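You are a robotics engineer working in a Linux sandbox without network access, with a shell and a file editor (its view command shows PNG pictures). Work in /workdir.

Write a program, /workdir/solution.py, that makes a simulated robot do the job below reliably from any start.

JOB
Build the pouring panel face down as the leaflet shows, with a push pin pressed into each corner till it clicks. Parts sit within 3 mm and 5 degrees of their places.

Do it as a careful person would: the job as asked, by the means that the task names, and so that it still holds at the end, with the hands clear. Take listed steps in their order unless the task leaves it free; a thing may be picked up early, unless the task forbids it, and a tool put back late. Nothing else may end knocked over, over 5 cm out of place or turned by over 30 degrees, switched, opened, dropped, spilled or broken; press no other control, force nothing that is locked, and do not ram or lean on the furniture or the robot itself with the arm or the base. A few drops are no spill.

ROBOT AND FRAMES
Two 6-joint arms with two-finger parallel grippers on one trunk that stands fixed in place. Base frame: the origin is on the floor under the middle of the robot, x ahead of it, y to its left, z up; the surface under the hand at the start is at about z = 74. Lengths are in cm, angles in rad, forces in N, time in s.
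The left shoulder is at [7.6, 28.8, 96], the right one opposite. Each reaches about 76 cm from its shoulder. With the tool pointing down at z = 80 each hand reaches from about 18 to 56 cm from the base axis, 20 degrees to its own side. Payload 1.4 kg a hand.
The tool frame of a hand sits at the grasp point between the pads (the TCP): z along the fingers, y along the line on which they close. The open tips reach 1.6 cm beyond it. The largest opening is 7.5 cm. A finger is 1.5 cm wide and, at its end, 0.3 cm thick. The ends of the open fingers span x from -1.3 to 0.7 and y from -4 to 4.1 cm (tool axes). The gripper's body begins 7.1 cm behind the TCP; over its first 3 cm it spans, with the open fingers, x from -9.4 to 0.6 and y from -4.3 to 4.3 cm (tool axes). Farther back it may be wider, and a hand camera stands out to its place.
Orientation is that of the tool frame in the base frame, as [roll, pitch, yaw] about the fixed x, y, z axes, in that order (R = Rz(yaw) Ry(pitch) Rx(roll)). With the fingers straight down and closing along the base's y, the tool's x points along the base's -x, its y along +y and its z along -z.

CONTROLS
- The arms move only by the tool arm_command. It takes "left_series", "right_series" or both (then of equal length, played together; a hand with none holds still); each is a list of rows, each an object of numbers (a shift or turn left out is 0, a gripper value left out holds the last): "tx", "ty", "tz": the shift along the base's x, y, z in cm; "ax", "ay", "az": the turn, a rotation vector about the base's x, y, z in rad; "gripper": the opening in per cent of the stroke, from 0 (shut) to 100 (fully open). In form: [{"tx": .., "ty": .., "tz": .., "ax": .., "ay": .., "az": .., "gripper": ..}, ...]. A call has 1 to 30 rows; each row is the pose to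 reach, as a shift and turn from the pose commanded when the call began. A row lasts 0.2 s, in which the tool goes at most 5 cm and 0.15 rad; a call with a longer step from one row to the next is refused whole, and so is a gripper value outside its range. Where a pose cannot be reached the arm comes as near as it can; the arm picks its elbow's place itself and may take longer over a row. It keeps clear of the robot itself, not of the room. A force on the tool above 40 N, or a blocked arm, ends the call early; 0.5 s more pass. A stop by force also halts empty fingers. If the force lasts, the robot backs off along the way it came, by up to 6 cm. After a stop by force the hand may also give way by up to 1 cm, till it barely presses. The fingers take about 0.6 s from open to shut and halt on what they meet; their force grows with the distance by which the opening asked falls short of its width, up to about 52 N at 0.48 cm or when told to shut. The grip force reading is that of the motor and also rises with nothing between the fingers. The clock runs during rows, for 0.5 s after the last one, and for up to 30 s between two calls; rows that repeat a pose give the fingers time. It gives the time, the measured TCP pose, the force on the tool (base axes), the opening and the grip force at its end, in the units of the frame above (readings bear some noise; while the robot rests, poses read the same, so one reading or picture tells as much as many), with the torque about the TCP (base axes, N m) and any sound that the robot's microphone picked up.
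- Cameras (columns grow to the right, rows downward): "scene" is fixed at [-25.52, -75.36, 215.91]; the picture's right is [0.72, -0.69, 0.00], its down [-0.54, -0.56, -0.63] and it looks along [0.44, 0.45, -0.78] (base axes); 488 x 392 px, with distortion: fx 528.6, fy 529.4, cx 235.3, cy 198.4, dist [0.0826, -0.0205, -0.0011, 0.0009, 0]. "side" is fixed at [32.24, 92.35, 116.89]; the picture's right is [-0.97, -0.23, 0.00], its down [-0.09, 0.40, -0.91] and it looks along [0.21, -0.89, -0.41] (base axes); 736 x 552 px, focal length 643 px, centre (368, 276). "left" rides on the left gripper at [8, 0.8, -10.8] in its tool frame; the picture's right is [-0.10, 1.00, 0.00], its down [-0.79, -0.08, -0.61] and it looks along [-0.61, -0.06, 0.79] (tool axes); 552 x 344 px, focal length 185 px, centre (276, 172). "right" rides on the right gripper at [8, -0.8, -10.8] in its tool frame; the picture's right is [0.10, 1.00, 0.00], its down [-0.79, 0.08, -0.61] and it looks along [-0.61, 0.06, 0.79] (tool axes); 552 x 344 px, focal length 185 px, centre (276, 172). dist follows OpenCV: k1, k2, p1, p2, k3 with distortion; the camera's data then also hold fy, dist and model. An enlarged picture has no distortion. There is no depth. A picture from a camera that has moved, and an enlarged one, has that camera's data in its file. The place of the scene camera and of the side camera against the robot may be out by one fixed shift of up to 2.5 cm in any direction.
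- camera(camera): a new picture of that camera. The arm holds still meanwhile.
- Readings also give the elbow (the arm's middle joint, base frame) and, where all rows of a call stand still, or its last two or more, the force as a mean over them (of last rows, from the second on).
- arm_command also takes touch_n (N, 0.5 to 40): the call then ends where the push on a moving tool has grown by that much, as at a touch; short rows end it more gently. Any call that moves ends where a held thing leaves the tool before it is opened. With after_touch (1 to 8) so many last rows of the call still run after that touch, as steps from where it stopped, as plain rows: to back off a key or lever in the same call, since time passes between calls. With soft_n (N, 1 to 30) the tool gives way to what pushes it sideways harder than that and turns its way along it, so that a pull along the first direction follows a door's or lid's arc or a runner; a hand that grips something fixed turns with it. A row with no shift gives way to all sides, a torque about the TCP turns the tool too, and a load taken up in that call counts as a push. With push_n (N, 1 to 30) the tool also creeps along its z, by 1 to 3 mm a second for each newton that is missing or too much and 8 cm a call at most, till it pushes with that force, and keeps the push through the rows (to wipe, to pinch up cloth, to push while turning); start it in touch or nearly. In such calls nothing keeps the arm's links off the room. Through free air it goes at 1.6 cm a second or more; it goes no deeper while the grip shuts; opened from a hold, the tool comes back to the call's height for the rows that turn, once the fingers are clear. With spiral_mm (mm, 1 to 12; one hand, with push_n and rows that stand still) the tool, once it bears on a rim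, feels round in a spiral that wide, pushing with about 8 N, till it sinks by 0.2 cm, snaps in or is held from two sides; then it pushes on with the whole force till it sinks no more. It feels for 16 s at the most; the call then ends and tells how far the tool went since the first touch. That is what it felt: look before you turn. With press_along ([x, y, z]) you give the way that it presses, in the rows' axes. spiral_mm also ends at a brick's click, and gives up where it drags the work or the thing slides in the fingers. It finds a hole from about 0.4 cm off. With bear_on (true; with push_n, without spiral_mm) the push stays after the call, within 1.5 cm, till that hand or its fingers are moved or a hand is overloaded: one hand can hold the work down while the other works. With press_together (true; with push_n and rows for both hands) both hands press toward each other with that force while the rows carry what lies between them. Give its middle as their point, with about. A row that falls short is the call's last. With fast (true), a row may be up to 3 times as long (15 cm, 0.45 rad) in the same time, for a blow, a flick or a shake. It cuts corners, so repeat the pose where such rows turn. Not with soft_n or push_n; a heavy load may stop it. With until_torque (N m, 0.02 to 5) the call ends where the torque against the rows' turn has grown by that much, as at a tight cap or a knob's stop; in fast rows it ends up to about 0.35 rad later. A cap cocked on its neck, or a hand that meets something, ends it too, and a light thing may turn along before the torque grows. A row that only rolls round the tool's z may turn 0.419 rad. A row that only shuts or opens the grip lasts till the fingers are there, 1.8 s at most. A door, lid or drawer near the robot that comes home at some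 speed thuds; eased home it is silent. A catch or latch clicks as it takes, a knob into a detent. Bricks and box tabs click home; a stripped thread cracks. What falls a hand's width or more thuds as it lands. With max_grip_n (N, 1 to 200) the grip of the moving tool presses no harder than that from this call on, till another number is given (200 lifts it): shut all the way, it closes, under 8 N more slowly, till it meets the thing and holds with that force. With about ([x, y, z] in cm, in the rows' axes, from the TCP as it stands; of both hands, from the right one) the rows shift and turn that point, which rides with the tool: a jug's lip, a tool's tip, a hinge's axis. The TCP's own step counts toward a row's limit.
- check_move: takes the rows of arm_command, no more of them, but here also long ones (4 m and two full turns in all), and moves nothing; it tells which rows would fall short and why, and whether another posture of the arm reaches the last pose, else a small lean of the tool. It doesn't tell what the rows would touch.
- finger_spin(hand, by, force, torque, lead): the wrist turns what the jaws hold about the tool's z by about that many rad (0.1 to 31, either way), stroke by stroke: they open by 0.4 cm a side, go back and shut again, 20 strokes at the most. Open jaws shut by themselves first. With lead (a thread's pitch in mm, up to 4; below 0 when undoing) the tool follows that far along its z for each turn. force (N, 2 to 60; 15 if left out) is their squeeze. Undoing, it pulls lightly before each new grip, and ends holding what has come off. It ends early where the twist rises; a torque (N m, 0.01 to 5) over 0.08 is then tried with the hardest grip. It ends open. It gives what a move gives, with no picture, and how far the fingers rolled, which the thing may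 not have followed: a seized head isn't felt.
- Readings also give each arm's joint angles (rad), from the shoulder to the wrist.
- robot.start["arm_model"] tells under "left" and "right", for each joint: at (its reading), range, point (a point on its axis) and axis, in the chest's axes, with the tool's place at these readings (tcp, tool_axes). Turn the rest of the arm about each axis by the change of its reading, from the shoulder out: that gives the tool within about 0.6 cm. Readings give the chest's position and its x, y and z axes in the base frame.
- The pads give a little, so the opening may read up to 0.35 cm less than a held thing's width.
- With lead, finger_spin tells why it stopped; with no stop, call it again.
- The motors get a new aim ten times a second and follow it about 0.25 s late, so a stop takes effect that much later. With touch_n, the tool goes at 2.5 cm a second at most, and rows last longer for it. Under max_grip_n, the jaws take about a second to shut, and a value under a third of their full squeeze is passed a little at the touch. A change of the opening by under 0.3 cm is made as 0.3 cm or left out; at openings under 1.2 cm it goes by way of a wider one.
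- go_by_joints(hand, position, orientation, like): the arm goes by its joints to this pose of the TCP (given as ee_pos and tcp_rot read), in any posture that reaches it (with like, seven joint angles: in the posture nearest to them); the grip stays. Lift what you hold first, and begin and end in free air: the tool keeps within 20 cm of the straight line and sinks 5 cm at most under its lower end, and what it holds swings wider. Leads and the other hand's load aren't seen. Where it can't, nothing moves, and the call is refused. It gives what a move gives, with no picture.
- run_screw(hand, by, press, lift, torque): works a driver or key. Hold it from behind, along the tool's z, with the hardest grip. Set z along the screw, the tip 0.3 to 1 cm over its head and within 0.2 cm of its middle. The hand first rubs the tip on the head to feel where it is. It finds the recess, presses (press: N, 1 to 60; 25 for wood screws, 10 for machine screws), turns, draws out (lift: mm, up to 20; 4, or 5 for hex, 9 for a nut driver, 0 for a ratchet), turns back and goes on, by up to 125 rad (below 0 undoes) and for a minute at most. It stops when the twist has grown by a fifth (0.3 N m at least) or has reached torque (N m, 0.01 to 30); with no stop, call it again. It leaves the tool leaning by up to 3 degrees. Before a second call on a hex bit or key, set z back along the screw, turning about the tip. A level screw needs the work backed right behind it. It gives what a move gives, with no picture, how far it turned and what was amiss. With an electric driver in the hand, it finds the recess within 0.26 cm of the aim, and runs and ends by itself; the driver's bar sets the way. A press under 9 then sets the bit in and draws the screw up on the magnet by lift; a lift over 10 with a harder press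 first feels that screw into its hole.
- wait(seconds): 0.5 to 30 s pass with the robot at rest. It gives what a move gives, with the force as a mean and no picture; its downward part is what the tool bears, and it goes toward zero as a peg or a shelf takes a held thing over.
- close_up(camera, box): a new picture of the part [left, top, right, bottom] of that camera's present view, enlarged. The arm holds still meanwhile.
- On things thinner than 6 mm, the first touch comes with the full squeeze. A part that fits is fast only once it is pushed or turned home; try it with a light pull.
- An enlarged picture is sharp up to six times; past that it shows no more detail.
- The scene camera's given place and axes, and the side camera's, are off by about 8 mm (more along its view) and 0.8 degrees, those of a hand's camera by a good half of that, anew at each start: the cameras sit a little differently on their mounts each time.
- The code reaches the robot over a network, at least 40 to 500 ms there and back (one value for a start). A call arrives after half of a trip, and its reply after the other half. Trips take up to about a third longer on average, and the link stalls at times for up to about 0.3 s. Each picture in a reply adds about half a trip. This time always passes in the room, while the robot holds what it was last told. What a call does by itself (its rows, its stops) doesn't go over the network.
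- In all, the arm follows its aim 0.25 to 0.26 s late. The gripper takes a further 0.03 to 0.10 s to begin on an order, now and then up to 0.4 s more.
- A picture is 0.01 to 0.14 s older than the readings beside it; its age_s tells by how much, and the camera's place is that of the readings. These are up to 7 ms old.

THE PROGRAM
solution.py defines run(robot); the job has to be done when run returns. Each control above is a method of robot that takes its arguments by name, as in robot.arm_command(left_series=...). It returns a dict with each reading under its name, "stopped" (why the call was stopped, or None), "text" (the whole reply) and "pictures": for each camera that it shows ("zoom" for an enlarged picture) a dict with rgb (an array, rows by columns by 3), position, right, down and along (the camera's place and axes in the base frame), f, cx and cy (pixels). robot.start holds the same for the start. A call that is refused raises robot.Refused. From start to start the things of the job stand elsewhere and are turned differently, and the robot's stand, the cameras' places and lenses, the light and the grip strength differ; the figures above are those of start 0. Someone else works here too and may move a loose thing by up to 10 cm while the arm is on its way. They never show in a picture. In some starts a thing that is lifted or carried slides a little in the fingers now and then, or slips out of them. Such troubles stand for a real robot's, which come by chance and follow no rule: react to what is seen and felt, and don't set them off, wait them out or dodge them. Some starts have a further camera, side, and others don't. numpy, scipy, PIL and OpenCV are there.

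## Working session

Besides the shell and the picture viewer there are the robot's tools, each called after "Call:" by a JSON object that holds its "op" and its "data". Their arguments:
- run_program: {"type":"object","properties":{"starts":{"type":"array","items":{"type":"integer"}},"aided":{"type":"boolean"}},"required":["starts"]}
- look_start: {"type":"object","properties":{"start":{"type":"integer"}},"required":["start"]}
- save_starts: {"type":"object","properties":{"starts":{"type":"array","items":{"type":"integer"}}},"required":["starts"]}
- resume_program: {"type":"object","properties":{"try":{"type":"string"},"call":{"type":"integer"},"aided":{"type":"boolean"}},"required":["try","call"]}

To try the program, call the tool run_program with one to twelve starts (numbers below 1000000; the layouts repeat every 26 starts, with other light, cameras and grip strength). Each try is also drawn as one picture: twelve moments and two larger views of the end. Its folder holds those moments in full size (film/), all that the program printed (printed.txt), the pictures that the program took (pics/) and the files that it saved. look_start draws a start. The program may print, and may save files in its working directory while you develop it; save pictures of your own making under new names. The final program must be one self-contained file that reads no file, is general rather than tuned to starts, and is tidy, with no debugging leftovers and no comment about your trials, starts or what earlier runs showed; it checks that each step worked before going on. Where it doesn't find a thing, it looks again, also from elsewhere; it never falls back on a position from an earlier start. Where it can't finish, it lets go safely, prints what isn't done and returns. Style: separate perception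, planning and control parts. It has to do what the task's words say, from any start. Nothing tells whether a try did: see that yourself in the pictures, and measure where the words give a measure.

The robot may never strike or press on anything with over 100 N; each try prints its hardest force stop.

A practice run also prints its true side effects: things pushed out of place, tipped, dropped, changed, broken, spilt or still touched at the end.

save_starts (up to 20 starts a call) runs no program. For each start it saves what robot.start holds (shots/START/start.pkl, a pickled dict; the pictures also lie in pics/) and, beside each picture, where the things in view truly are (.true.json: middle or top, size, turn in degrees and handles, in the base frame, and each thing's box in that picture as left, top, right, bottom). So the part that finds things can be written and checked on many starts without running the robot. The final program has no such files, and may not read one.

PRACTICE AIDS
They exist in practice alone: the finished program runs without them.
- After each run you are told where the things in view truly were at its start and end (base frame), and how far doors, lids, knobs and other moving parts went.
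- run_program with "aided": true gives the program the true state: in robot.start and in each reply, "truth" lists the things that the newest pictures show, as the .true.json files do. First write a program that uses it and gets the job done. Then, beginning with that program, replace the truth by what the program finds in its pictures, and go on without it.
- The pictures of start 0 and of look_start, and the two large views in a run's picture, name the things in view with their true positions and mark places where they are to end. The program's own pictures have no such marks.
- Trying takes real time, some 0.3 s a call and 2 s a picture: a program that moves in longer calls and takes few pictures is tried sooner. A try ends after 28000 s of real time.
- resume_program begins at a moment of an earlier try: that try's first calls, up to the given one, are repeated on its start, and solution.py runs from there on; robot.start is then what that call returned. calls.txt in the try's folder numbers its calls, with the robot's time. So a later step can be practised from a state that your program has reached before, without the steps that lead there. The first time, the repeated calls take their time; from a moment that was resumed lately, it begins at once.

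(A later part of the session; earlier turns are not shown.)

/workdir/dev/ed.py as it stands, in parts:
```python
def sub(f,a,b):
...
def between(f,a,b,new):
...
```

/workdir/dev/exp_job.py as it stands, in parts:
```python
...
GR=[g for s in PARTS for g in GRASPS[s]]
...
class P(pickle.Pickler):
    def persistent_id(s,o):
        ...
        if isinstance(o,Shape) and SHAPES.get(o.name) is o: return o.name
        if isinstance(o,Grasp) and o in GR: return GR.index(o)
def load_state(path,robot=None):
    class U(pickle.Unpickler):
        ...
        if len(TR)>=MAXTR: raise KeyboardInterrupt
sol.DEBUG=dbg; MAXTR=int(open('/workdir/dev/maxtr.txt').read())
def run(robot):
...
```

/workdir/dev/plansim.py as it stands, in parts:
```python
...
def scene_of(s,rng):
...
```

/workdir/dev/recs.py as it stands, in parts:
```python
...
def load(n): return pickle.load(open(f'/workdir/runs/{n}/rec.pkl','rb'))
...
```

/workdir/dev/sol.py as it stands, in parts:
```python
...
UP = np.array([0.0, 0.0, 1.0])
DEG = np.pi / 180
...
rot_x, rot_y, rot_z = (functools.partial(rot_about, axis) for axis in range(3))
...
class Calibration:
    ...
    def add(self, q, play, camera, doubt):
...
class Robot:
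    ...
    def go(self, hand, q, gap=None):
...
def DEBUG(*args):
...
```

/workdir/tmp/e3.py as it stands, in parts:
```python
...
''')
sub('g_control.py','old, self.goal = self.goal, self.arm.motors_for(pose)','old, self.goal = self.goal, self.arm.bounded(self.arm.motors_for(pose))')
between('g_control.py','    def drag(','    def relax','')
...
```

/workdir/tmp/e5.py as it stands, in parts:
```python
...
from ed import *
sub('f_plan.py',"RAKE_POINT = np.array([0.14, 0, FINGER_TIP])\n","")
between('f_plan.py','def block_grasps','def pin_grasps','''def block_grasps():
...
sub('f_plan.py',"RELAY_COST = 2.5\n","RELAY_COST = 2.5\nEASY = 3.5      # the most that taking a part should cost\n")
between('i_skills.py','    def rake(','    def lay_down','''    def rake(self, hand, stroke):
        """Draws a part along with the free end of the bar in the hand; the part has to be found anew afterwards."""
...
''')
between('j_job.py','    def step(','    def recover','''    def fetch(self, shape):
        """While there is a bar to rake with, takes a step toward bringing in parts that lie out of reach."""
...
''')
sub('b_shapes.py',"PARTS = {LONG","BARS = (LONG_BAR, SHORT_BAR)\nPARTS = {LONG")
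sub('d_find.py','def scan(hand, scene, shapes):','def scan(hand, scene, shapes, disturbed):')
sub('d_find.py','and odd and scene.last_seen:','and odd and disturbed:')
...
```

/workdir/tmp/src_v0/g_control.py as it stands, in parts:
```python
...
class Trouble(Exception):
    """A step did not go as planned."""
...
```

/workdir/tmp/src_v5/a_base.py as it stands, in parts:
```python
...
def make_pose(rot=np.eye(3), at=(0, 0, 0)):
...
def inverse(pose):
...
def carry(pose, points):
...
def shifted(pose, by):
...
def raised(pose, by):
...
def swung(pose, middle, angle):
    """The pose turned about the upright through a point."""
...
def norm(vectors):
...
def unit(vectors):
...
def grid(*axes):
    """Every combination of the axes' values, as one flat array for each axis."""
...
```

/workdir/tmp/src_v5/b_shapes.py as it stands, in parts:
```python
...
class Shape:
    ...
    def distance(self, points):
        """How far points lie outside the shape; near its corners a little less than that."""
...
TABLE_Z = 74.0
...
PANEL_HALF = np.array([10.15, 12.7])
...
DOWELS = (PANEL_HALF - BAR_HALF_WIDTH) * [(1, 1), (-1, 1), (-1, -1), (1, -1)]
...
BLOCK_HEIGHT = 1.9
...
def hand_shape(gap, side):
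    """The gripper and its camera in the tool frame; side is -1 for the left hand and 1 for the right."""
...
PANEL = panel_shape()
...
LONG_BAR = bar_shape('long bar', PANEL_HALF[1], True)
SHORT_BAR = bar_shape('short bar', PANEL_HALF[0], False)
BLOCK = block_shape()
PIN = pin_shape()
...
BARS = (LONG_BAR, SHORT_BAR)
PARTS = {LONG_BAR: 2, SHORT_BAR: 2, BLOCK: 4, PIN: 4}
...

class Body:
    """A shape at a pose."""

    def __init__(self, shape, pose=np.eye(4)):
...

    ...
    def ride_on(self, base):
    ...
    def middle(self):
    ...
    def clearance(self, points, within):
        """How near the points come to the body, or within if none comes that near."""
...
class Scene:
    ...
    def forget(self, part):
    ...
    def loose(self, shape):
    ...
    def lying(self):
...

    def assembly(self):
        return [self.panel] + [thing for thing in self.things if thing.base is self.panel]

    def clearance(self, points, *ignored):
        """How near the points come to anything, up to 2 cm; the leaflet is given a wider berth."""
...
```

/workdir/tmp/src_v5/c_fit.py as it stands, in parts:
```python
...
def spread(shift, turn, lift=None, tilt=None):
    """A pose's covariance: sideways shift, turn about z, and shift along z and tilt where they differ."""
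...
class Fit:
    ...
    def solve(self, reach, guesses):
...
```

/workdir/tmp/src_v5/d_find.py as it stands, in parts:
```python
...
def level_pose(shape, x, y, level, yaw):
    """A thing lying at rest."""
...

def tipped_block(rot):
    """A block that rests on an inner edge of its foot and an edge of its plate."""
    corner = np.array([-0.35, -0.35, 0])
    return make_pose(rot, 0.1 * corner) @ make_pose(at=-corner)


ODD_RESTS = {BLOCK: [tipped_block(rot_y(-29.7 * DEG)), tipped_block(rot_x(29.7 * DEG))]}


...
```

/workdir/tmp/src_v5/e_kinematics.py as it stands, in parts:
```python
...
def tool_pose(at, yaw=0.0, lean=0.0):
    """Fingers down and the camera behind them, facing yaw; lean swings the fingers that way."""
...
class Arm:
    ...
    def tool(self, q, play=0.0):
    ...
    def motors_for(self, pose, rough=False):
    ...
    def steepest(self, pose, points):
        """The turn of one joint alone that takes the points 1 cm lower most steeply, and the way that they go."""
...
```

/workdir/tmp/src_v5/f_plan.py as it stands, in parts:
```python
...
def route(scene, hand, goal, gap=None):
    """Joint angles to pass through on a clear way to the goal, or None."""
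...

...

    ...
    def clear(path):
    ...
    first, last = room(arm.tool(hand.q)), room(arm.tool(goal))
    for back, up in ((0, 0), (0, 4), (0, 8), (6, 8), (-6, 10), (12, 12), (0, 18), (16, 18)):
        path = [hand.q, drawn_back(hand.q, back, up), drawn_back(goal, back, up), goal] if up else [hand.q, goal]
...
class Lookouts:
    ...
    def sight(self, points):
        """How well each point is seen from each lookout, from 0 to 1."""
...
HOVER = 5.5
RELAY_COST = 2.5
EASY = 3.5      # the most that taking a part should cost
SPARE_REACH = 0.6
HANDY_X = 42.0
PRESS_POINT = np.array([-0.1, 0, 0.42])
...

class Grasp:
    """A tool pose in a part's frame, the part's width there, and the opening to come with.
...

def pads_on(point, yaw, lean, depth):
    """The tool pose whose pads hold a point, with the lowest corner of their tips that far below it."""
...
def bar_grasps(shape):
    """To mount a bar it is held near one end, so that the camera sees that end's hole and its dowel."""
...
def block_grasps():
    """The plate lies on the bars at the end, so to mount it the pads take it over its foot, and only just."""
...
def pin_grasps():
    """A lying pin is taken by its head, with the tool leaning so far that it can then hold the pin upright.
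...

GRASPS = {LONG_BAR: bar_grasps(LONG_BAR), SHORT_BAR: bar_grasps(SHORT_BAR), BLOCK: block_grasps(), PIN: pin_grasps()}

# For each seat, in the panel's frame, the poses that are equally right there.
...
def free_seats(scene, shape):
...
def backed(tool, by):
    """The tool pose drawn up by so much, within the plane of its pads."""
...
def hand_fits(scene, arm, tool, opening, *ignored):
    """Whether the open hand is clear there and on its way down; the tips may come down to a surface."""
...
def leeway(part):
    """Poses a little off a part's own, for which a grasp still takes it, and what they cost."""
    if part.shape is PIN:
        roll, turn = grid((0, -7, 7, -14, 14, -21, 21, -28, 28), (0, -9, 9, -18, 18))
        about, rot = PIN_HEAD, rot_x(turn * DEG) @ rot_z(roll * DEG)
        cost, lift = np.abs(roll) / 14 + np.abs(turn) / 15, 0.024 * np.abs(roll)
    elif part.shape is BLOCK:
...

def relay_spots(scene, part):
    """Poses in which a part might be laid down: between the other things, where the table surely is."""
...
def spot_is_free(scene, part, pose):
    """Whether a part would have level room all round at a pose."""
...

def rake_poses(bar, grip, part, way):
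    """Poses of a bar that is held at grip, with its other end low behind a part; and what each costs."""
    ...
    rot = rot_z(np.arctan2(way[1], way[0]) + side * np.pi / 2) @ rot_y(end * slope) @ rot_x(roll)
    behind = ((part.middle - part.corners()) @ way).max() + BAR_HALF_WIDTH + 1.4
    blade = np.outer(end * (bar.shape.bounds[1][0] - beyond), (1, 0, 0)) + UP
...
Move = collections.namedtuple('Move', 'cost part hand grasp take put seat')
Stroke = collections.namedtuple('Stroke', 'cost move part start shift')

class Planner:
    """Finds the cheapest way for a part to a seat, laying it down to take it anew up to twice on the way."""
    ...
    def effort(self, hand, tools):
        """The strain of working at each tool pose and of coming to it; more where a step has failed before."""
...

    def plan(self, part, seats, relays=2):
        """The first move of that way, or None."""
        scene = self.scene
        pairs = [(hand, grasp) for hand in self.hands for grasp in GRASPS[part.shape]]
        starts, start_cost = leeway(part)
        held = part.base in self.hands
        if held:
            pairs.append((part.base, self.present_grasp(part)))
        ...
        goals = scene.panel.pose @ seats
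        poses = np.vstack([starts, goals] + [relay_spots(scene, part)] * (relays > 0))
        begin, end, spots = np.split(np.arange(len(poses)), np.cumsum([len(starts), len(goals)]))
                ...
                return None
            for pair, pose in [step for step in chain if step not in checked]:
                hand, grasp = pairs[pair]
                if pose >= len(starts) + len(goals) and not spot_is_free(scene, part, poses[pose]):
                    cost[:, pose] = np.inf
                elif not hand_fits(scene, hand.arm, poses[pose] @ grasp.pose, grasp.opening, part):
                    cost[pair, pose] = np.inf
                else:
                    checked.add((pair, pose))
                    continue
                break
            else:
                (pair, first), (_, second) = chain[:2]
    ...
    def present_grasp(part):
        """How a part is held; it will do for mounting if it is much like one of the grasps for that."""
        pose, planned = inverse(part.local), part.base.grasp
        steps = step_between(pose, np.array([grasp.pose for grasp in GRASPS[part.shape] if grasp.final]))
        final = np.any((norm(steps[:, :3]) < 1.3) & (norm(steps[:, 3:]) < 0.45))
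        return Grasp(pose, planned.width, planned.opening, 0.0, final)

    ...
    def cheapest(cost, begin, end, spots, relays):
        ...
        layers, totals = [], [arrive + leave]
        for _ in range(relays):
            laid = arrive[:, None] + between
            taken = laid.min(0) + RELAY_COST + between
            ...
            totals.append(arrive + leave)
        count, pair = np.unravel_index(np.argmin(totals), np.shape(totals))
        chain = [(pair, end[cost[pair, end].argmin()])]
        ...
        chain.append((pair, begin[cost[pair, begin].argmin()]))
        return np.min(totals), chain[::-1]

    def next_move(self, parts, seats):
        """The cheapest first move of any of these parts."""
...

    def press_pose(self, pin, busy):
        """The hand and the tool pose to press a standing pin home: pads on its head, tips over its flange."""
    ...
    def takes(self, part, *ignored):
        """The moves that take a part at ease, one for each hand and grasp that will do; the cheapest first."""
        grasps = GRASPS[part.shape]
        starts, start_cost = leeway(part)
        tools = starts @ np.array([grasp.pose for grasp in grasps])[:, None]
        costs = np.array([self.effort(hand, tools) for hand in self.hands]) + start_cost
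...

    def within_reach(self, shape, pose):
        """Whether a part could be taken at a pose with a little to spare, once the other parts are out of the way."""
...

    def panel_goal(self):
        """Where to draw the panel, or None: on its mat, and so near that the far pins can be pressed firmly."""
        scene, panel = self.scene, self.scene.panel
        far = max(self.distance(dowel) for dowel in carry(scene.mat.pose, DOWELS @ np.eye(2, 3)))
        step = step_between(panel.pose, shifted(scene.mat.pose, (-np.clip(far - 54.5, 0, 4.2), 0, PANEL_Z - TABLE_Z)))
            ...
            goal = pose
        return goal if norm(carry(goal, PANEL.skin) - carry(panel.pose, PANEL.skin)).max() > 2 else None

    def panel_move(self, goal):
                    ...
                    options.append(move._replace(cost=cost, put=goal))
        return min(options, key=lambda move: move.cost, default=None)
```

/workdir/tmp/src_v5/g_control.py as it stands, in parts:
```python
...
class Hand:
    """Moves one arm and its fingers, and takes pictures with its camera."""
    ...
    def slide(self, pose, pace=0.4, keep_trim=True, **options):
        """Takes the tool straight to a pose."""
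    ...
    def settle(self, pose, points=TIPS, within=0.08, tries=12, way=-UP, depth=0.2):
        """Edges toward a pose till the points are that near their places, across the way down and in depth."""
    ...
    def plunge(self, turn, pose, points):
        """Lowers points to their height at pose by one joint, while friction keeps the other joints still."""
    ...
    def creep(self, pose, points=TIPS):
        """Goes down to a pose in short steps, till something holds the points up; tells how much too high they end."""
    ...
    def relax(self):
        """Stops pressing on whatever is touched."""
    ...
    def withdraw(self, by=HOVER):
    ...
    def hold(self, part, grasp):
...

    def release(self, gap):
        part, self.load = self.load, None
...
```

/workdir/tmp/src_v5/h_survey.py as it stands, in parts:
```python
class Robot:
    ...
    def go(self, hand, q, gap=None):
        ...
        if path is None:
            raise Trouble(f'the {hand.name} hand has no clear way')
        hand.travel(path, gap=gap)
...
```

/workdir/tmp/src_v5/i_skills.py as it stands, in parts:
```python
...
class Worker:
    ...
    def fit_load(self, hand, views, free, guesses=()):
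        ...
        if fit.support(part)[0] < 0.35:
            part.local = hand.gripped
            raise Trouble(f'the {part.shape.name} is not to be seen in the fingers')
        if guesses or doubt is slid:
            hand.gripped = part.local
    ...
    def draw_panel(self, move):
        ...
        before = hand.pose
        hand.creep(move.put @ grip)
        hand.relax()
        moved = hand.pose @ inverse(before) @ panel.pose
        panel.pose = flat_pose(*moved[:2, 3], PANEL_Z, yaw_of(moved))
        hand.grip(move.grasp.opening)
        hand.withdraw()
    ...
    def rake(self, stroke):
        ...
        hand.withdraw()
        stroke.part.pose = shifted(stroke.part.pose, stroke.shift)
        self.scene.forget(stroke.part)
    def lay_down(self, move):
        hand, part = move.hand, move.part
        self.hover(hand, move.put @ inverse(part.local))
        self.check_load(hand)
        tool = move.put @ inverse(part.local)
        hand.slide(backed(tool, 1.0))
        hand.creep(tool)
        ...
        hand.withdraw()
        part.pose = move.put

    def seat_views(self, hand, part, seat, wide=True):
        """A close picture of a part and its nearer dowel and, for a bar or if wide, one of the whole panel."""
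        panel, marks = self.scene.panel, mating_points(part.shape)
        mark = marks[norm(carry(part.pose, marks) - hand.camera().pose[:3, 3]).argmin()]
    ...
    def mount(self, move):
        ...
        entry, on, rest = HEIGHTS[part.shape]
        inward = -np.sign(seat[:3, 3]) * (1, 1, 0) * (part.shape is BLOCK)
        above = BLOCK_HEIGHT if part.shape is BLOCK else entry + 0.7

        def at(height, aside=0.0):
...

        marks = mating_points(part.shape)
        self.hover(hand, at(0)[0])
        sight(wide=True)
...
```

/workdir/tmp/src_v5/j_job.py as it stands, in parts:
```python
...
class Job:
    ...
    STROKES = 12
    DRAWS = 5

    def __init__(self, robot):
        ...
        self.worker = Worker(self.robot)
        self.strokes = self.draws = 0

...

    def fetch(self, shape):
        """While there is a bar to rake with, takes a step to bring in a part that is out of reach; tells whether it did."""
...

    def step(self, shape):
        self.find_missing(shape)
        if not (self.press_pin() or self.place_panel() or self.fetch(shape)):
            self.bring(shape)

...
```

```bash
cd /workdir; cat > tmp/e1.py <<'E'
import sys; sys.path.insert(0,'/workdir/dev')
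from ed import *
# shapes
sub('b_shapes.py','''class Body:
    """A shape at a pose."""
''','''def rested(shape, rot):
    """The pose in which a shape, so turned, touches level ground with its middle over the origin."""
    x, y, _ = rot @ np.mean(shape.bounds, 0)
    return make_pose(rot, (-x, -y, -(np.vstack(shape.corners) @ rot[2]).min()))


class Body:
    """A shape at a pose."""
''')
sub('b_shapes.py','''    def assembly(self):
''','''    def due(self):
        """The kind of part that is to be mounted next."""
        return next((shape for shape, count in PARTS.items() if len(self.parts(shape)) - len(self.loose(shape)) < count), None)

    def on_panel(self, part):
        """Whether any of a part is over the panel or right beside it."""
        return np.all(np.abs(carry(inverse(self.panel.pose) @ part.pose, part.shape.skin)[:, :2]) < PANEL_HALF + 0.5, axis=1).any()

    def assembly(self):
''')
open('/workdir/src/b_shapes.py','a').write('''

class Relief:
    """The height of whatever is uppermost, as a map of the table."""

    STEP = 0.4
    CORNER = np.array([10, -70])

    def __init__(self, scene, *ignored):
        cells = np.indices((210, 380)).reshape(2, -1).T
        self.heights = np.float32(scene.level(self.CORNER + self.STEP * cells, *ignored).reshape(210, 380))

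    def under(self, points, within=0.0, spread=cv2.dilate):
        """The greatest height, or with erode the least, that near to each point."""
        disc = cv2.getStructuringElement(cv2.MORPH_ELLIPSE, (2 * round(within / self.STEP) + 1,) * 2)
        cells = np.clip(np.round((points[..., :2] - self.CORNER) / self.STEP), 0, np.subtract(self.heights.shape, 1)).astype(int)
        return spread(self.heights, disc)[cells[..., 0], cells[..., 1]]
''')
# planning
between('f_plan.py','class Grasp:','def pads_on','''# A tool pose in a part's frame, the part's width there, and the opening to come with. A final grasp will do for
# mounting the part, an exact one allows no leeway, and one with a tilt is for setting the part down at that tilt.
Grasp = collections.namedtuple('Grasp', 'pose width opening cost final exact tilt', defaults=(True, False, None))


''')
sub('f_plan.py','''GRASPS = {LONG_BAR: bar_grasps(LONG_BAR), SHORT_BAR: bar_grasps(SHORT_BAR), BLOCK: block_grasps(), PIN: pin_grasps()}
''','''def bar_turns(shape):
    """A bar on its side or its back is rolled so far that it falls onto its next side when it is let go."""
    for roll, to in ((90, 38), (-90, -38), (180, 118), (180, 242)):
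        rest, tilt = (rested(shape, rot_x(angle * DEG)) for angle in (roll, to))
        _, width, height = np.ptp(carry(rest, np.array(shape.bounds)), axis=0)
        for along, flip, lean in itertools.product((0, -3, 3), (0, np.pi), range(-15, 36, 10)):
            pose = inverse(rest) @ pads_on((along, 0, height - 0.45), flip, lean * DEG, 0.45)
            cost = (lean - 5) ** 2 / 2500 + abs(along) / 5
            yield rest[2, :3], Grasp(pose, width, width + 1.1, cost, False, True, raised(tilt, 0.2))


def block_turns():
    """A block on its back is taken by its foot and stood on its side, from where the usual grasps take it."""
    for foot, tilt, heading in (((1.22, 0.5, 0.45), rot_x(266 * DEG), 90), ((0.5, 1.22, 0.45), rot_y(94 * DEG), 0)):
        rest = rested(BLOCK, rot_x(np.pi))
        for flip, lean in itertools.product((0, 180), (-45, -40, -35, 35, 40, 45, 50)):
            pose = inverse(rest) @ pads_on(carry(rest, foot), (heading + flip) * DEG, lean * DEG, 0.55)
            yield rest[2, :3], Grasp(pose, 3.15, 4.6, 0.0, False, True, rested(BLOCK, tilt))


GRASPS = {LONG_BAR: bar_grasps(LONG_BAR), SHORT_BAR: bar_grasps(SHORT_BAR), BLOCK: block_grasps(), PIN: pin_grasps()}
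TURNS = {LONG_BAR: [*bar_turns(LONG_BAR)], SHORT_BAR: [*bar_turns(SHORT_BAR)], BLOCK: [*block_turns()], PIN: []}


def grasps_for(part):
    """The grasps for a part as it lies: those that turn it over if it needs that."""
    return [grasp for up, grasp in TURNS[part.shape] if up @ part.pose[2, :3] > 0.75] or GRASPS[part.shape]

''')
sub('f_plan.py','''        roll, turn = grid((0, -7, 7, -14, 14, -21, 21, -28, 28), (0, -9, 9, -18, 18))''','''        roll, turn = grid((0, -7, 7, -14, 14, -20, 20), (0, -9, 9, -18, 18))''')
sub('f_plan.py','cost, lift = np.abs(roll) / 14 + np.abs(turn) / 15, 0.024 * np.abs(roll)','cost, lift = (roll / 12) ** 2 + np.abs(turn) / 12, 0.024 * np.abs(roll)')
between('f_plan.py','def relay_spots','def rake_poses','')
sub('f_plan.py','''    def plan(self, part, seats, relays=2):
        """The first move of that way, or None."""
        scene = self.scene
        pairs = [(hand, grasp) for hand in self.hands for grasp in GRASPS[part.shape]]
        starts, start_cost = leeway(part)
        held = part.base in self.hands
        if held:''','''    def distance(self, places):
        """How far each place is from the nearer arm."""
        return np.min([norm((places - hand.arm.root)[..., :2]) for hand in self.hands], axis=0)

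    def spots(self, part):
        """Poses with level room all round in which a part can be laid on the table or, if it is due, on the panel."""
        scene, relief = self.scene, Relief(self.scene, part)
        x, y, yaw = grid(np.arange(20, 64, 3.0), np.arange(-50, 62, 3.0), np.arange(0, 360, 24) * DEG)
        places = np.c_[x, y, relief.under(np.c_[x, y])]
        poses = level_pose(part.shape, *places.T, yaw)
        points = carry(poses, part.shape.skin[::5])
        level = relief.under(points, 1.8).max(1) - relief.under(points, 1.8, cv2.erode).min(1) < 0.1
        hull = ConvexHull(scene.extent).equations
        on_table = (places[:, 2] < TABLE_Z + 0.05) & ((places[:, :2] @ hull[:, :2].T + hull[:, 2]).max(1) < -2.5)
        on_panel = (np.abs(places[:, 2] - scene.panel.pose[2, 3]) < 0.1) & (part.shape is scene.due())
        return poses[level & (on_table | on_panel) & (self.distance(places) < FAR - 2)]

    def plan(self, part, seats, relays):
        """The first move of the cheapest way with one of these numbers of relays, or None."""
        scene, held = self.scene, part.base in self.hands
        if (part.base.grasp if held else grasps_for(part)[0]).tilt is not None:
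            return self.set_down(part)
        pairs = [(hand, grasp) for hand in self.hands for grasp in GRASPS[part.shape]]
        starts, start_cost = leeway(part)
        if held:''')
sub('f_plan.py','[relay_spots(scene, part)] * (relays > 0))','([self.spots(part)] if any(relays) else []))')
sub('f_plan.py','''            for pair, pose in [step for step in chain if step not in checked]:
                hand, grasp = pairs[pair]
                if pose >= len(starts) + len(goals) and not spot_is_free(scene, part, poses[pose]):
                    cost[:, pose] = np.inf
                elif not hand_fits(scene, hand.arm, poses[pose] @ grasp.pose, grasp.opening, part):
                    cost[pair, pose] = np.inf
                else:
                    checked.add((pair, pose))
                    continue
                break
''','''            for pair, pose in [step for step in chain if step not in checked]:
                hand, grasp = pairs[pair]
                if not hand_fits(scene, hand.arm, poses[pose] @ grasp.pose, grasp.opening, part):
                    cost[pair, pose] = np.inf
                    break
                checked.add((pair, pose))
''')
sub('f_plan.py','''        """How a part is held; it will do for mounting if it is much like one of the grasps for that."""''','''        """How a part is held; it still does for mounting if it is much like one of the grasps for that."""''')
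sub('f_plan.py','''        final = np.any((norm(steps[:, :3]) < 1.3) & (norm(steps[:, 3:]) < 0.45))
        return Grasp(pose, planned.width, planned.opening, 0.0, final)''','''        final = planned.final and np.any((norm(steps[:, :3]) < 1.3) & (norm(steps[:, 3:]) < 0.45))
        return planned._replace(pose=pose, cost=0.0, final=final)''')
sub('f_plan.py','''        for _ in range(relays):
            laid''','''        for _ in range(max(relays) if len(spots) else 0):
            laid''')
sub('f_plan.py','''        count, pair = np.unravel_index(np.argmin(totals), np.shape(totals))''','''        totals = np.where(np.isin(range(len(totals)), relays)[:, None], totals, np.inf)
        count, pair = np.unravel_index(totals.argmin(), totals.shape)''')
sub('f_plan.py','return np.min(totals), chain[::-1]','return totals.min(), chain[::-1]')
between('f_plan.py','    def next_move(','    def press_pose','''    def next_move(self, parts, seats, direct=True):
        """The cheapest first move of any of these parts; a cheap direct one is looked for first, where that is allowed."""
        for relays in ([0], [0, 1, 2]) if direct else ([1, 2],):
            move = cheapest_of(self.plan(part, seats, relays) for part in parts)
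            if any(relays) or (move and move.cost < 2 * RELAY_COST):
                return move

    def set_down(self, part):
        """The easiest move that lays a part down anywhere, at the tilt that its grasp asks for; or None."""
        spots, options = self.spots(part), []
        for move in self.holds(part):
            poses = spots if move.grasp.tilt is None else spots @ move.grasp.tilt
            costs = move.cost + self.effort(move.hand, poses @ move.grasp.pose) + 0.01 * norm(poses[:, :3, 3] - part.middle)
            options += [move._replace(cost=costs[k], put=poses[k]) for k in np.argsort(costs)[:80] if np.isfinite(costs[k])]
        return next((move for move in sorted(options, key=lambda move: move.cost)
                     if hand_fits(self.scene, move.hand.arm, move.put @ move.grasp.pose, move.grasp.opening, part)), None)

''')
sub('f_plan.py','''class Planner:''','''def cheapest_of(options):
    return min(filter(None, options), key=lambda option: option.cost, default=None)


class Planner:''')
sub('f_plan.py','''        grasps = GRASPS[part.shape]
        starts, start_cost = leeway(part)
        tools''','''        grasps = grasps_for(part)
        starts, start_cost = leeway(part)
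        tools''')
between('f_plan.py','    def within_reach(','    def panel_goal','''    def holds(self, part):
        """The ways to hold a part: as it is held, or else as it can be taken."""
        if part.base in self.hands:
            return [Move(0.0, part, part.base, self.present_grasp(part), None, None, None)]
        return list(self.takes(part))

    def within_reach(self, shape, pose):
        """Whether a part could be taken at a pose and a little to either side, once the other parts are out of the way."""
        return all(any(self.takes(Body(shape, shifted(pose, (x, 0, 0))), *self.scene.lying())) for x in (0.8, -0.4))

    def stranded(self):
        return [part for part in self.scene.lying() if not self.within_reach(part.shape, part.pose)]

    def rake_shifts(self, part):
        """The shifts that would bring a part nearer or into reach, however it turns; each with what it gains."""
        near_enough, turns = (55, (-10, 10)) if part.shape in BARS else (60, (0, 45, 90, 135))
        found, skin = [], carry(part.pose, part.shape.skin[::3])
        for yaw, length in itertools.product(np.arange(0, 360, 12) * DEG, (3, 5.5, 8, 11)):
            shift = length * rot_z(yaw)[:, 0]
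            before, after = (max(self.distance(part.middle + way), near_enough) for way in (0, shift))
            if after > before + 0.5:
                continue
            room = [self.scene.room(skin + share * shift, part, *(hand.load for hand in self.hands)) for share in np.arange(7) / 5.5]
            if min(room) > min(room[0], 0.6) - 0.1:
                poses = shifted(swung(part.pose, part.middle, np.array(turns) * DEG), shift)
                gain = before - after + 3 * np.mean([self.within_reach(part.shape, pose) for pose in poses]) - 0.1 * length
                found += [(gain, shift + RUN_UP * unit(shift))] if gain > 1 else []
        return found

    def stroke_is_clear(self, stroke):
        """Whether bar and hand are clear of the other things on their way down, along and up."""
        bar, grasp, arm = stroke.move.part, stroke.move.grasp, stroke.move.hand.arm
        points = np.vstack([carry(inverse(grasp.pose), bar.shape.skin), hand_shape(round(grasp.width, 1), arm.side).skin[::2]])
        along = shifted(stroke.start @ grasp.pose, np.linspace(stroke.shift, 0 * stroke.shift, 7))
        above = [raised(along[-1], 2.5), backed(raised(along[-1], 1.0), HOVER), raised(along[0], HOVER)]
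        return all(self.scene.clearance(carry(tool, points), bar, stroke.part) > 0.44 for tool in [*along, *above])

    def best_stroke(self, part, holds):
        """The best stroke at a part, with a bar held by one of these moves; or None."""
        options = []
        for gain, shift in self.rake_shifts(part):
            for move in holds:
                grip = move.grasp.pose
                poses, costs = rake_poses(move.part, grip, part, unit(shift))
                costs += move.cost - gain + 2 * self.effort(move.hand, poses @ grip)
                poses, costs = poses[costs < 2], costs[costs < 2]
                if len(poses):
                    costs += self.effort(move.hand, shifted(poses, shift) @ grip)
                    options += [Stroke(cost, move, part, pose, shift) for cost, pose in zip(costs, poses) if cost < 2]
        return next(filter(self.stroke_is_clear, sorted(options, key=lambda stroke: stroke.cost)[:4000]), None)

    def strokes(self):
        """The best stroke for each part out of reach; the bar in hand is preferred, and next a bar that is due."""
        parts, holds = self.stranded(), []
        for bar in self.scene.loose(LONG_BAR) + self.scene.loose(SHORT_BAR) if parts else []:
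            detour = 0 if bar.base else any(hand.load for hand in self.hands) + (bar.shape is not self.scene.due())
            holds += [move._replace(cost=move.cost / 3 + detour) for move in self.holds(bar) if abs(move.grasp.pose[0, 3]) > 4]
        strokes = [self.best_stroke(part, [move for move in holds if move.part is not part and move.grasp.tilt is None
                                           and norm((part.middle - move.hand.arm.root)[:2]) < 88]) for part in parts]
        return list(filter(None, strokes))

''')
sub('f_plan.py','''SPARE_REACH = 0.6
''','''FAR = 57.0      # from an arm; a part beyond this is near the end of its reach
RUN_UP = 1.4    # from a rake to the part, as a stroke begins
''')
sub('f_plan.py','BAR_HALF_WIDTH + 1.4','BAR_HALF_WIDTH + RUN_UP')
sub('f_plan.py','(0, 18), (16, 18)):','(0, 18), (16, 18), (24, 14)):')
sub('f_plan.py','carry(panel.pose, PANEL.skin)).max() > 2 else None','carry(panel.pose, PANEL.skin)).max() > 2.6 else None')
sub('f_plan.py','''        return min(options, key=lambda move: move.cost, default=None)''','''        return cheapest_of(options)''')
sub('f_plan.py','far = max(self.distance(dowel) for dowel in carry(scene.mat.pose, DOWELS @ np.eye(2, 3)))','far = self.distance(carry(scene.mat.pose, DOWELS @ np.eye(2, 3))).max()')
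# control
sub('g_control.py','''    def release(self, gap):''','''    def plan_to_lay_down(self):
        """Notes that the part is not to be mounted as it is held."""
        self.grasp = self.grasp._replace(final=False)

    def release(self, gap):''')
# skills
sub('i_skills.py','''            part.local = hand.gripped
            raise''','''            part.local = hand.gripped
            hand.plan_to_lay_down()
            raise''')
sub('i_skills.py','''        hand.creep(move.put @ grip)
        hand.relax()''','''        hand.creep(move.put @ grip)
        hand.settle(move.put @ grip, within=0.5, tries=8, depth=1.0)
        hand.relax()''')
sub('i_skills.py','stroke.part.pose = shifted(stroke.part.pose, stroke.shift)','stroke.part.pose = shifted(stroke.part.pose, stroke.shift - RUN_UP * unit(stroke.shift))')
sub('i_skills.py','''        self.hover(hand, move.put @ inverse(part.local))
        self.check_load(hand)
''','''        self.hover(hand, move.put @ inverse(part.local))
        with contextlib.suppress(Trouble):
            self.check_load(hand)
''')
sub('i_skills.py','''        part.pose = move.put

''','''        part.pose = move.put
        if move.grasp.tilt is not None:
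            self.scene.forget(part)

''')
sub('i_skills.py','''        inward = -np.sign(seat[:3, 3]) * (1, 1, 0) * (part.shape is BLOCK)
        above = BLOCK_HEIGHT if part.shape is BLOCK else entry + 0.7
''','''        ready = entry + (0.4 if part.shape is BLOCK else 0.7)
''')
between('i_skills.py','''        marks = mating_points(part.shape)
        self.hover(hand, at(0)[0])''','''        hand.relax()
        hand.release(move.grasp.opening)
        hand.withdraw()
        self.inspect''','''        def line_up(height, aside):
            hand.slide(at(height, aside)[0])
            hand.settle(*at(height, aside), within=0.2, tries=3, depth=0.25)
            sight()

        marks, drift = mating_points(part.shape), np.zeros(3)
        self.hover(hand, at(0)[0])
        sight(wide=True)
        if part.shape is BLOCK:
            inward = -0.3 * np.sign(seat[:3, 3]) * (1, 1, 0)
            line_up(BLOCK_HEIGHT, inward)
            hand.creep(*at(ready, inward))
        for attempt in range(5):
            aside = 0.1 * rot_z(2.4 * attempt)[0] * (attempt > 1) - drift
            line_up(ready, aside)
            turn, way = hand.arm.steepest(*at(entry))
            lead = (0.3 * UP + 0.3 * way) @ panel.pose[:3, :3] * (part.shape is not BLOCK)
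            hand.creep(*at(entry + 0.3, aside - lead))
            hand.settle(*at(entry + 0.3, aside - lead), way=way)
            DEBUG('log', f'  entry {(self.offset(part, seat)[:-1] + lead).round(2).tolist()} joint {np.abs(turn).argmax()} way {way.round(2)} aside {aside.round(2)}')
            hand.plunge(turn, *at(entry - 0.3))
            DEBUG('log', f'  plunged {self.offset(part, seat)[:-1].round(2).tolist()}')
            if goes_on(aside):
                break
            off = self.offset(part, seat)[:-1]
            drift = np.clip(drift + 0.5 * off.mean(0) * (1, 1, 0), -0.2, 0.2)
            hand.withdraw(max(ready - off[:, 2].min(), 0.4))
        else:
            hand.plan_to_lay_down()
            raise Trouble(f'the {part.shape.name} does not go on its dowel')
''')
# job
between('j_job.py','    def fetch(','    def step(','''    def take(self, move):
        with self.planner.attempt(move.hand, move.take):
            self.worker.pick(move)

    def last_rake(self):
        return sum(len(self.scene.loose(shape)) for shape in BARS) == 1

    def fetch(self):
        """While there is a bar to rake with, takes a step to bring in a part that is out of reach; tells whether it did."""
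        holder = self.holder()
        if self.strokes == self.STROKES or self.scene.due() not in BARS or (holder and holder.load.shape not in BARS):
            return False
        stroke = cheapest_of(stroke for stroke in self.planner.strokes() if stroke.move.part.base is holder)
        if stroke and holder:
            DEBUG('log', f'fetch {stroke.part.shape.name} {stroke.part.middle.round(1)} by {stroke.shift.round(1)} cost {stroke.cost:.1f} bar x {stroke.start[:3, 0].round(2)} z {stroke.start[:3, 2].round(2)}')
            self.strokes += 1
            if self.last_rake() or holder.load.shape is not self.scene.due():
                holder.plan_to_lay_down()
            with self.planner.attempt(holder, stroke.start @ stroke.move.grasp.pose):
                self.worker.rake(stroke)
        elif stroke:
            DEBUG('log', f'pick rake {stroke.move.hand.name} {stroke.move.part.shape.name} for {stroke.part.middle.round()} cost {stroke.cost:.1f}')
            self.take(stroke.move)
        return bool(stroke)

    def gather(self):
        """Takes up a part that is not due, to lay it elsewhere; tells whether it did.

        That is a part on the panel or, before the last rake is used up, one near the end of the arms' reach.
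        """
        scene, planner = self.scene, self.planner
        parts = [part for part in scene.lying() if part.shape is not scene.due()
                 and (scene.on_panel(part) or (self.last_rake() and planner.distance(part.middle) > FAR))]
        if self.holder() or self.gatherings == self.GATHERINGS:
            return False
        move = cheapest_of(planner.next_move([part], free_seats(scene, part.shape), direct=False) for part in parts)
        if move:
            DEBUG('log', f'pick far {move.part.shape.name} {move.hand.name} cost {move.cost:.1f} from {move.part.middle.round()} to {move.put[:3, 3].round()}')
            self.gatherings += 1
            self.take(move)
        return bool(move)

    def bring(self):
        """Takes the next step on a part's way to its seat; a panel that has to be drawn gets its handiest bar first."""
        scene, planner, holder = self.scene, self.planner, self.holder()
        shape = holder.load.shape if holder else scene.due()
        seats = free_seats(scene, shape)
        if len(scene.assembly()) == 1 and planner.panel_goal() is not None:
            seats = [min(seats, key=lambda seat: abs((scene.panel.pose @ seat)[0, 0, 3] - HANDY_X))]
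        if holder:
            move = planner.next_move([holder.load], seats, shape is scene.due()) or planner.set_down(holder.load)
        else:
            parts = scene.loose(shape)
            move = planner.next_move(list(filter(scene.on_panel, parts)), seats) or planner.next_move(parts, seats)
        if move is None:
            raise Trouble(f'there is no way for a {shape.name}')
        DEBUG('log', f'{"pick" if not holder else "lay" if move.seat is None else "mount"} {shape.name} {move.hand.name} cost {move.cost:.1f} from {move.part.middle.round()} to {move.put[:3, 3].round()} relay {move.seat is None} q {move.hand.arm.motors_for(move.put @ move.grasp.pose).round(2)}')
        if not holder:
            return self.take(move)
        with planner.attempt(holder, move.put @ move.grasp.pose):
            (self.worker.lay_down if move.seat is None else self.worker.mount)(move)

''')
sub('j_job.py','''        if not (self.press_pin() or self.place_panel() or self.fetch(shape)):
            self.bring(shape)''','''        if not (self.press_pin() or self.place_panel() or self.fetch() or self.gather()):
            self.bring()''')
sub('j_job.py','''    DRAWS = 5
''','''    GATHERINGS = 10
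    DRAWS = 5
''')
sub('j_job.py','self.strokes = self.draws = 0','self.strokes = self.gatherings = self.draws = 0')
sub('d_find.py','''def tipped_block(rot):
    """A block that rests on an inner edge of its foot and an edge of its plate."""
    corner = np.array([-0.35, -0.35, 0])
    return make_pose(rot, 0.1 * corner) @ make_pose(at=-corner)


ODD_RESTS = {BLOCK: [tipped_block(rot_y(-29.7 * DEG)), tipped_block(rot_x(29.7 * DEG))]}
''','''# The other ways in which a part can come to lie.
ODD_RESTS = {shape: [rested(shape, rot_x(roll * DEG)) for roll in (90, -90, 180)] for shape in BARS}
ODD_RESTS[BLOCK] = [rested(BLOCK, turn(angle * DEG))
                    for turn, angle in ((rot_y, -29.7), (rot_x, 29.7), (rot_y, 90), (rot_x, -90), (rot_x, 180))]
''')
sub('/workdir/dev/exp_job.py','''        if isinstance(o,Grasp) and o in GR: return GR.index(o)
''','')
E
python3 tmp/e1.py && python3 dev/build.py && cat dev/plansim.py | head -40
```

```text
"""planner dry run on the true layouts"""
from xp import *
import layouts
class F: start=pickle.load(open('/workdir/shots/0/start.pkl','rb'))
def scene_of(s,rng):
    sc=Scene(); T=layouts.things(s); P=[t for t in T if t['name']=='birch panel']; px,py=P[0]['centre'][:2] if P else (52,7)
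    sc.panel=Body(PANEL,flat_pose(px,py,PANEL_Z)); sc.things+=[sc.panel,Body(MAT_SHAPE,flat_pose(px,py,74)),Body(LEAFLET,flat_pose(px+25.5,py+3,74)),Body(RACK,flat_pose(px+14.5,py-31,74,np.pi/2))]
    for t in T:
        x,y,_=t['centre']; a=t['yaw']*DEG; S={'long bar':LONG_BAR,'short bar':SHORT_BAR,'corner block':BLOCK,'blue push pin':PIN}.get(t['name'])
        if S: sc.things.append(Body(S,level_pose(S,x,y,74,rng.uniform(0,7) if S is PIN else a+np.pi*(S is BLOCK))))
    rack=sc.things[3]; sc.mat=sc.things[1]
    if min(rack.clearance(carry(b.pose,b.shape.skin),1) for b in sc.things[4:])<0: sc.things.remove(rack)
    sc.extent=np.vstack([b.corners()[:,:2] for b in sc.things]); return sc
if __name__=='__main__':
  for s in map(int,sys.argv[1:]):
    sc=scene_of(s,np.random.default_rng(s)); H=[Hand(F,n) for n in('right','left')]; P=Planner(sc,H); out=''; t0=time.time()
    for shape in PARTS:
        out+=' | '
        for it in range(14):
            seats=free_seats(sc,shape)
            if not seats: break
            m=P.next_move(sc.loose(shape),seats)
            if m is None:
                if shape is LONG_BAR and sc.panel.pose[0,3]>50 and len(seats)==1: sc.panel.pose=shifted(sc.panel.pose,[-3.5,0,0]); out+='PULL '; continue
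                p=max(sc.loose(shape),key=lambda p:p.middle[0]); a=min(H,key=lambda h:norm(p.middle-h.arm.root)); d=(a.arm.root-p.middle)*[1,1,0]; out+=f'DRAG{norm(d):.0f} '; p.pose=shifted(p.pose,6*unit(d)); continue
            m.part.pose=m.put; out+=f"{m.hand.name[0]}{m.cost:.1f}{'r' if m.seat is None else ''}{'B' if m.grasp.cost==1 else ''} "
            if m.seat is not None:
                m.part.ride_on(sc.panel)
                if shape is PIN and P.press_pose(m.part,m.hand)[0] is None: out+='NOPRESS '
    print(s,out,round(time.time()-t0),'s',flush=True)
```

```bash
cd /workdir; export OMP_NUM_THREADS=1 OPENBLAS_NUM_THREADS=1; cat > dev/jobsim.py <<'E'
"""the job's logic on the true layouts, with ideal skills; routes are checked"""
from plansim import *
OUT=[]
class W:
    def __init__(s,job): s.job,s.scene=job,job.scene
    def go(s,h,tool,gap=None):
        q=h.arm.motors_for(backed(tool,HOVER))
        if route(s.scene,h,q,gap) is None: raise Trouble('no clear way')
        s.put(h,tool)
    def put(s,h,tool): h.q=h.arm.motors_for(tool); h.pose=tool
    def up(s,h): s.put(h,(raised if h.load else backed)(h.pose,HOVER))
    def pick(s,m):
        h=m.hand; s.go(h,m.take,m.grasp.opening); m.part.pose=m.take@inverse(m.grasp.pose); h.hold(m.part,m.grasp); h.gap=m.grasp.width; s.up(h)
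        OUT.append(f'{h.name[0]}{m.part.shape.name[0].upper()}{"e" if m.grasp.exact else ""}')
    def free(s,m):
        h=m.hand; s.go(h,m.put@inverse(m.part.local)); m.part.ride_on(None); h.load=None; h.gap=m.grasp.opening; s.up(h)
    def lay_down(s,m):
        s.free(m); OUT[-1]+=f'y{m.put[0,3]:.0f},{m.put[1,3]:.0f}'
        if m.grasp.tilt is not None:
            z=m.grasp.tilt[2,:3]; r=max([np.eye(4)]+ODD_RESTS[m.part.shape],key=lambda r:r[2,:3]@z); m.part.pose=m.put@inverse(m.grasp.tilt)@r; OUT[-1]+='T'
    def mount(s,m):
        s.free(m); m.part.ride_on(s.scene.panel); m.part.local=raised(m.seat,0.85*(m.part.shape is PIN)); OUT[-1]+=f'm{m.cost:.1f}'
    def press(s,pin,h,tool): s.go(h,tool,4.0); s.up(h); pin.local=raised(pin.local,-0.85)
    def draw_panel(s,m): s.go(m.hand,m.take,m.grasp.opening); s.scene.panel.pose=m.put; s.up(m.hand); OUT.append('PULL')
    def rake(s,st):
        h=st.move.hand; tool=st.start@inverse(st.move.part.local); s.go(h,raised(tool,1)); s.put(h,shifted(tool,st.shift)); s.up(h)
        d0=s.job.planner.distance(st.part.middle); st.part.pose=shifted(st.part.pose,st.shift-RUN_UP*unit(st.shift)); OUT[-1]+=f'(F{st.part.shape.name[0]}{d0:.0f}>{s.job.planner.distance(st.part.middle):.0f},{st.cost:.0f})'
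def sim(s,odd=None,seed=0):
    OUT.clear(); job=Job.__new__(Job); sc=job.scene=scene_of(s,np.random.default_rng(s+100*seed)); H=[Hand(F,n) for n in('right','left')]
    for b in sc.things: b.pose=shifted(b.pose,(0.8,0,0))
    for h in H: h.q=h.arm.solve(tool_pose((24,-52*h.arm.side,100),-0.9*h.arm.side)); h.pose=h.arm.tool(h.q)
    if odd: odd(sc)
    job.robot=type('R',(),dict(hands=H,out=[H[0]])); job.planner=Planner(sc,H); job.worker=W(job); job.strokes=job.gatherings=job.draws=0
    job.find_missing=lambda *a:None; job.recover=lambda:None; T=[time.process_time()]; gaps=[]
    def dbg(tag,*a):
        if tag=='step': gaps.append(time.process_time()-T[-1]); T.append(time.process_time())
        if tag=='log' and a[0].startswith('TROUBLE'):
            OUT.append('!'+a[0][8:])
            if sum(o[0]=='!' for o in OUT)>2: raise KeyboardInterrupt
    sol.DEBUG=dbg
    try: job.build()
    except KeyboardInterrupt: pass
    print(s,' '.join(OUT),f'| t{sum(gaps):.0f} max{max(gaps):.0f}',flush=True)
if __name__=='__main__':
    for s in sys.argv[1:]: sim(int(s)%26,seed=int(s)//26)
E
cd dev; (timeout 560 python3 jobsim.py 12 14 17 19 0 9 10 > ../tmp/a.txt 2>&1 &) ; timeout 560 python3 jobsim.py 20 22 13 2 3 24 23 ; sleep 20; cat ../tmp/a.txt
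```

```text
20 rS(Fc72>67,-5)y41,-14 lLm1.9 PULL lLm0.3 rSm1.0 lPy47,27 rCy38,28 lSm1.1 lCm0.3 rCm0.7 lCm1.8 lCy47,7 lCm1.8 rPm0.1 lPm0.1 rPm1.9 rPy47,-0 lPm1.9 | t19 max3
22 rS(Fc70>68,-2)y44,-14 lLm1.9 PULL lLm0.3 rSm1.0 rPy47,-37 rCy50,-14 lSm1.0 rCm0.3 lCm0.3 rCm1.8 lCm1.8 rPm0.1 rPm0.1 rPm1.9 rPy47,-13 rPm1.9 | t15 max1
13 lL(Fl65>58,-8)(Fl58>58,-5)(Fl58>58,-4)(Fc52>51,-4)m0.7 rS(Fp72>67,-5)y44,-2 lL(Fp67>61,-8)m1.9 lSm1.0 lPy40,-3 lPy40,44 lCy53,37 lSm1.0 lCm0.3 lCm0.3 lCm1.8 rCm1.8 lPm0.1 rPm0.1 lPy45,-1 lPm1.9 rPy47,-4 rPm1.9 | t111 max16
2 rS(Fp67>62,-8)(Fp67>62,-6)(Fp62>60,-5)(Fp65>62,-6)y47,-14 lLm0.1 lLm1.9 rSm1.0 lCy47,28 rPy37,-13 rCy35,28 rPy34,-16 lPy53,27 rSy47,-20 lSm1.0 lCm0.3 lCm0.3 rCm1.8 lCm1.8 rPm0.1 lPm0.1 rPm1.9 rPy47,-13 rPm1.9 | t170 max29
3 lL(Fc69>64,-6)(Fc64>60,-7)m0.1 lLm1.9 lSm1.0 lCy47,40 lPy32,39 rPey36,-1 rSm1.1 lCm0.3 lCm0.3 lCm1.8 rCm1.8 lPm0.1 lPm0.1 rPm1.9 rPy47,-4 rPm1.9 | t37 max13
24 rL(Fp67>60,-10)(Fp60>57,-4)(Fp57>59,-3)(Fp59>57,-3)(Fp57>56,-3)m1.9 lLm0.1 rSm1.0 lPy44,21 rSm1.1 lCm0.3 rCm0.3 rCm1.8 lCm1.8 lPm0.1 rPm0.1 rPm1.9 rPy44,-19 rPm1.9 | t70 max15
23 lLm0.4 lLm1.9 rSm1.0 rPy32,18 lCy47,22 rCy47,-20 rPy32,24 rSm1.1 rCm0.3 lCm0.3 lCm1.8 rCy47,1 rCm1.8 rPm0.1 rPm0.1 lPm1.9 lPm1.9 | t15 max2
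12 rS(Fp73>63,-12)(Fp63>60,-7)(Fp64>62,-4)(Fp60>57,-3)(Fp62>59,-5)(Fp57>55,-3)y41,-14 lLm0.1 lL(Fp69>62,-8)m1.9 lSm1.0 rPy39,-6 lPy42,36 rSm1.1 lCm0.3 rCm1.8 lCm1.8 rCy47,-5 lCm0.3 lPm0.1 rPm0.1 rPm1.9 rPy37,-4 rPm1.9 | t326 max37
14 rS(Fp68>62,-9)(Fp62>61,-4) !there is no way for a short bar !there is no way for a short bar !there is no way for a short bar | t70 max21
17 rS(Fc71>61,-11)(Fp74>67,-6)y41,-17 lLm1.9 PULL lLm0.2 rSm1.0 rCy50,-20 rPy38,21 rPy39,-18 rSm1.0 lCm0.3 rCm0.3 lCm1.8 rCm1.8 lPm0.1 rPm0.1 rPm1.9 rPy47,-19 rPm1.9 | t28 max5
```

```bash
cd /workdir; pkill -f jobsim; export OMP_NUM_THREADS=1 OPENBLAS_NUM_THREADS=1; cat > tmp/t3.py <<'E'
import sys; sys.path.insert(0,'/workdir/dev')
from jobsim import *
import jobsim
np.set_printoptions(precision=1,suppress=True,linewidth=150)
old=W.rake
def rake(s,st):
    old(s,st); p=st.part; pl=s.job.planner
    print(p.shape.name,p.middle[:2],'shift',st.shift[:2],'axis',p.pose[:2,2 if p.shape is PIN else 0],[len(list(pl.takes(Body(p.shape,shifted(p.pose,(x,0,0))),*s.scene.lying()))) for x in (0.8,-0.4)],'rack',[r.pose[:2,3] for r in s.scene.parts(RACK)],'held',st.move.part.middle,flush=True)
W.rake=rake
def mount(s,m): raise KeyboardInterrupt
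W.mount=mount
import cProfile,pstats
sim(13)
cProfile.run('sim(24)','/tmp/prof'); pstats.Stats('/tmp/prof').sort_stats('cumtime').print_stats(14)
E
python3 tmp/t3.py 2>&1 | cut -c1-170 | grep -v '^$'
```

```text
long bar [62.1 45.4] shift [ -3.8 -11.8] axis [ 0.2 -1. ] [0, 30] rack [array([ 62.3, -14. ])] held [57.  60.5 81.5]
long bar [62.4 42.5] shift [ 0.5 -4.4] axis [ 0.2 -1. ] [0, 38] rack [array([ 62.3, -14. ])] held [51.5 55.3 81. ]
long bar [62.7 39.5] shift [ 0.5 -4.4] axis [ 0.2 -1. ] [1, 41] rack [array([ 62.3, -14. ])] held [52.  52.4 84. ]
corner block [55.2 45.2] shift [ 0.5 -4.4] axis [-0.8  0.5] [3, 2] rack [array([ 62.3, -14. ])] held [45.4 49.3 83.6]
13 lL(Fl65>58,-8)(Fl58>58,-5)(Fl58>58,-4)(Fc52>51,-4) | t70 max21
push pin [ 65.6 -24.9] shift [-9.2  2. ] axis [-0.9 -0.4] [0, 2] rack [array([ 57.3, -29. ])] held [ 66.5 -34.8  81.5]
push pin [ 62.8 -23.7] shift [-4.   1.8] axis [-0.9 -0.4] [0, 0] rack [array([ 57.3, -29. ])] held [ 61.5 -33.5  82.6]
push pin [ 63.4 -18.2] shift [0.7 6.9] axis [-0.9 -0.4] [0, 0] rack [array([ 57.3, -29. ])] held [ 53.9 -20.3  83.9]
push pin [ 62.6 -26.2] shift [-1.  -9.3] axis [-0.9 -0.4] [0, 1] rack [array([ 57.3, -29. ])] held [ 53.6 -22.4  83.9]
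push pin [ 62.3 -29.2] shift [-0.5 -4.4] axis [-0.9 -0.4] [0, 0] rack [array([ 57.3, -29. ])] held [ 53.3 -25.4  83.9]
24 rL(Fp67>60,-10)(Fp60>57,-4)(Fp57>59,-3)(Fp59>57,-3)(Fp57>56,-3) | t48 max10
Sun Dec 27 03:54:55 2026    /tmp/prof
         13854639 function calls (13825120 primitive calls) in 63.350 seconds
   Ordered by: cumulative time
   List reduced from 398 to 14 due to restriction <14>
   ncalls  tottime  percall  cumtime  percall filename:lineno(function)
        1    0.000    0.000   63.483   63.483 {built-in method builtins.exec}
        1    0.000    0.000   63.483   63.483 <string>:1(<module>)
        1    0.000    0.000   63.483   63.483 /workdir/dev/jobsim.py:28(sim)
        1    0.000    0.000   63.477   63.477 /workdir/dev/sol.py:2456(build)
        7    0.000    0.000   63.476    9.068 /workdir/dev/sol.py:2439(step)
        7    0.001    0.000   63.354    9.051 /workdir/dev/sol.py:2384(fetch)
        7    0.042    0.006   62.533    8.933 /workdir/dev/sol.py:1613(strokes)
        7    0.727    0.104   55.500    7.929 /workdir/dev/sol.py:1599(best_stroke)
31738/8188    0.043    0.000   41.379    0.005 {built-in method builtins.all}
     4168    0.654    0.000   34.536    0.008 /workdir/dev/sol.py:1546(takes)
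     1170    0.004    0.000   28.922    0.025 /workdir/dev/sol.py:1568(within_reach)
     3068    0.030    0.000   28.915    0.009 /workdir/dev/sol.py:1570(<genexpr>)
39726/36130    0.063    0.000   28.915    0.001 {built-in method builtins.any}
        7    0.057    0.008   28.384    4.055 /workdir/dev/sol.py:1575(rake_shifts)
```

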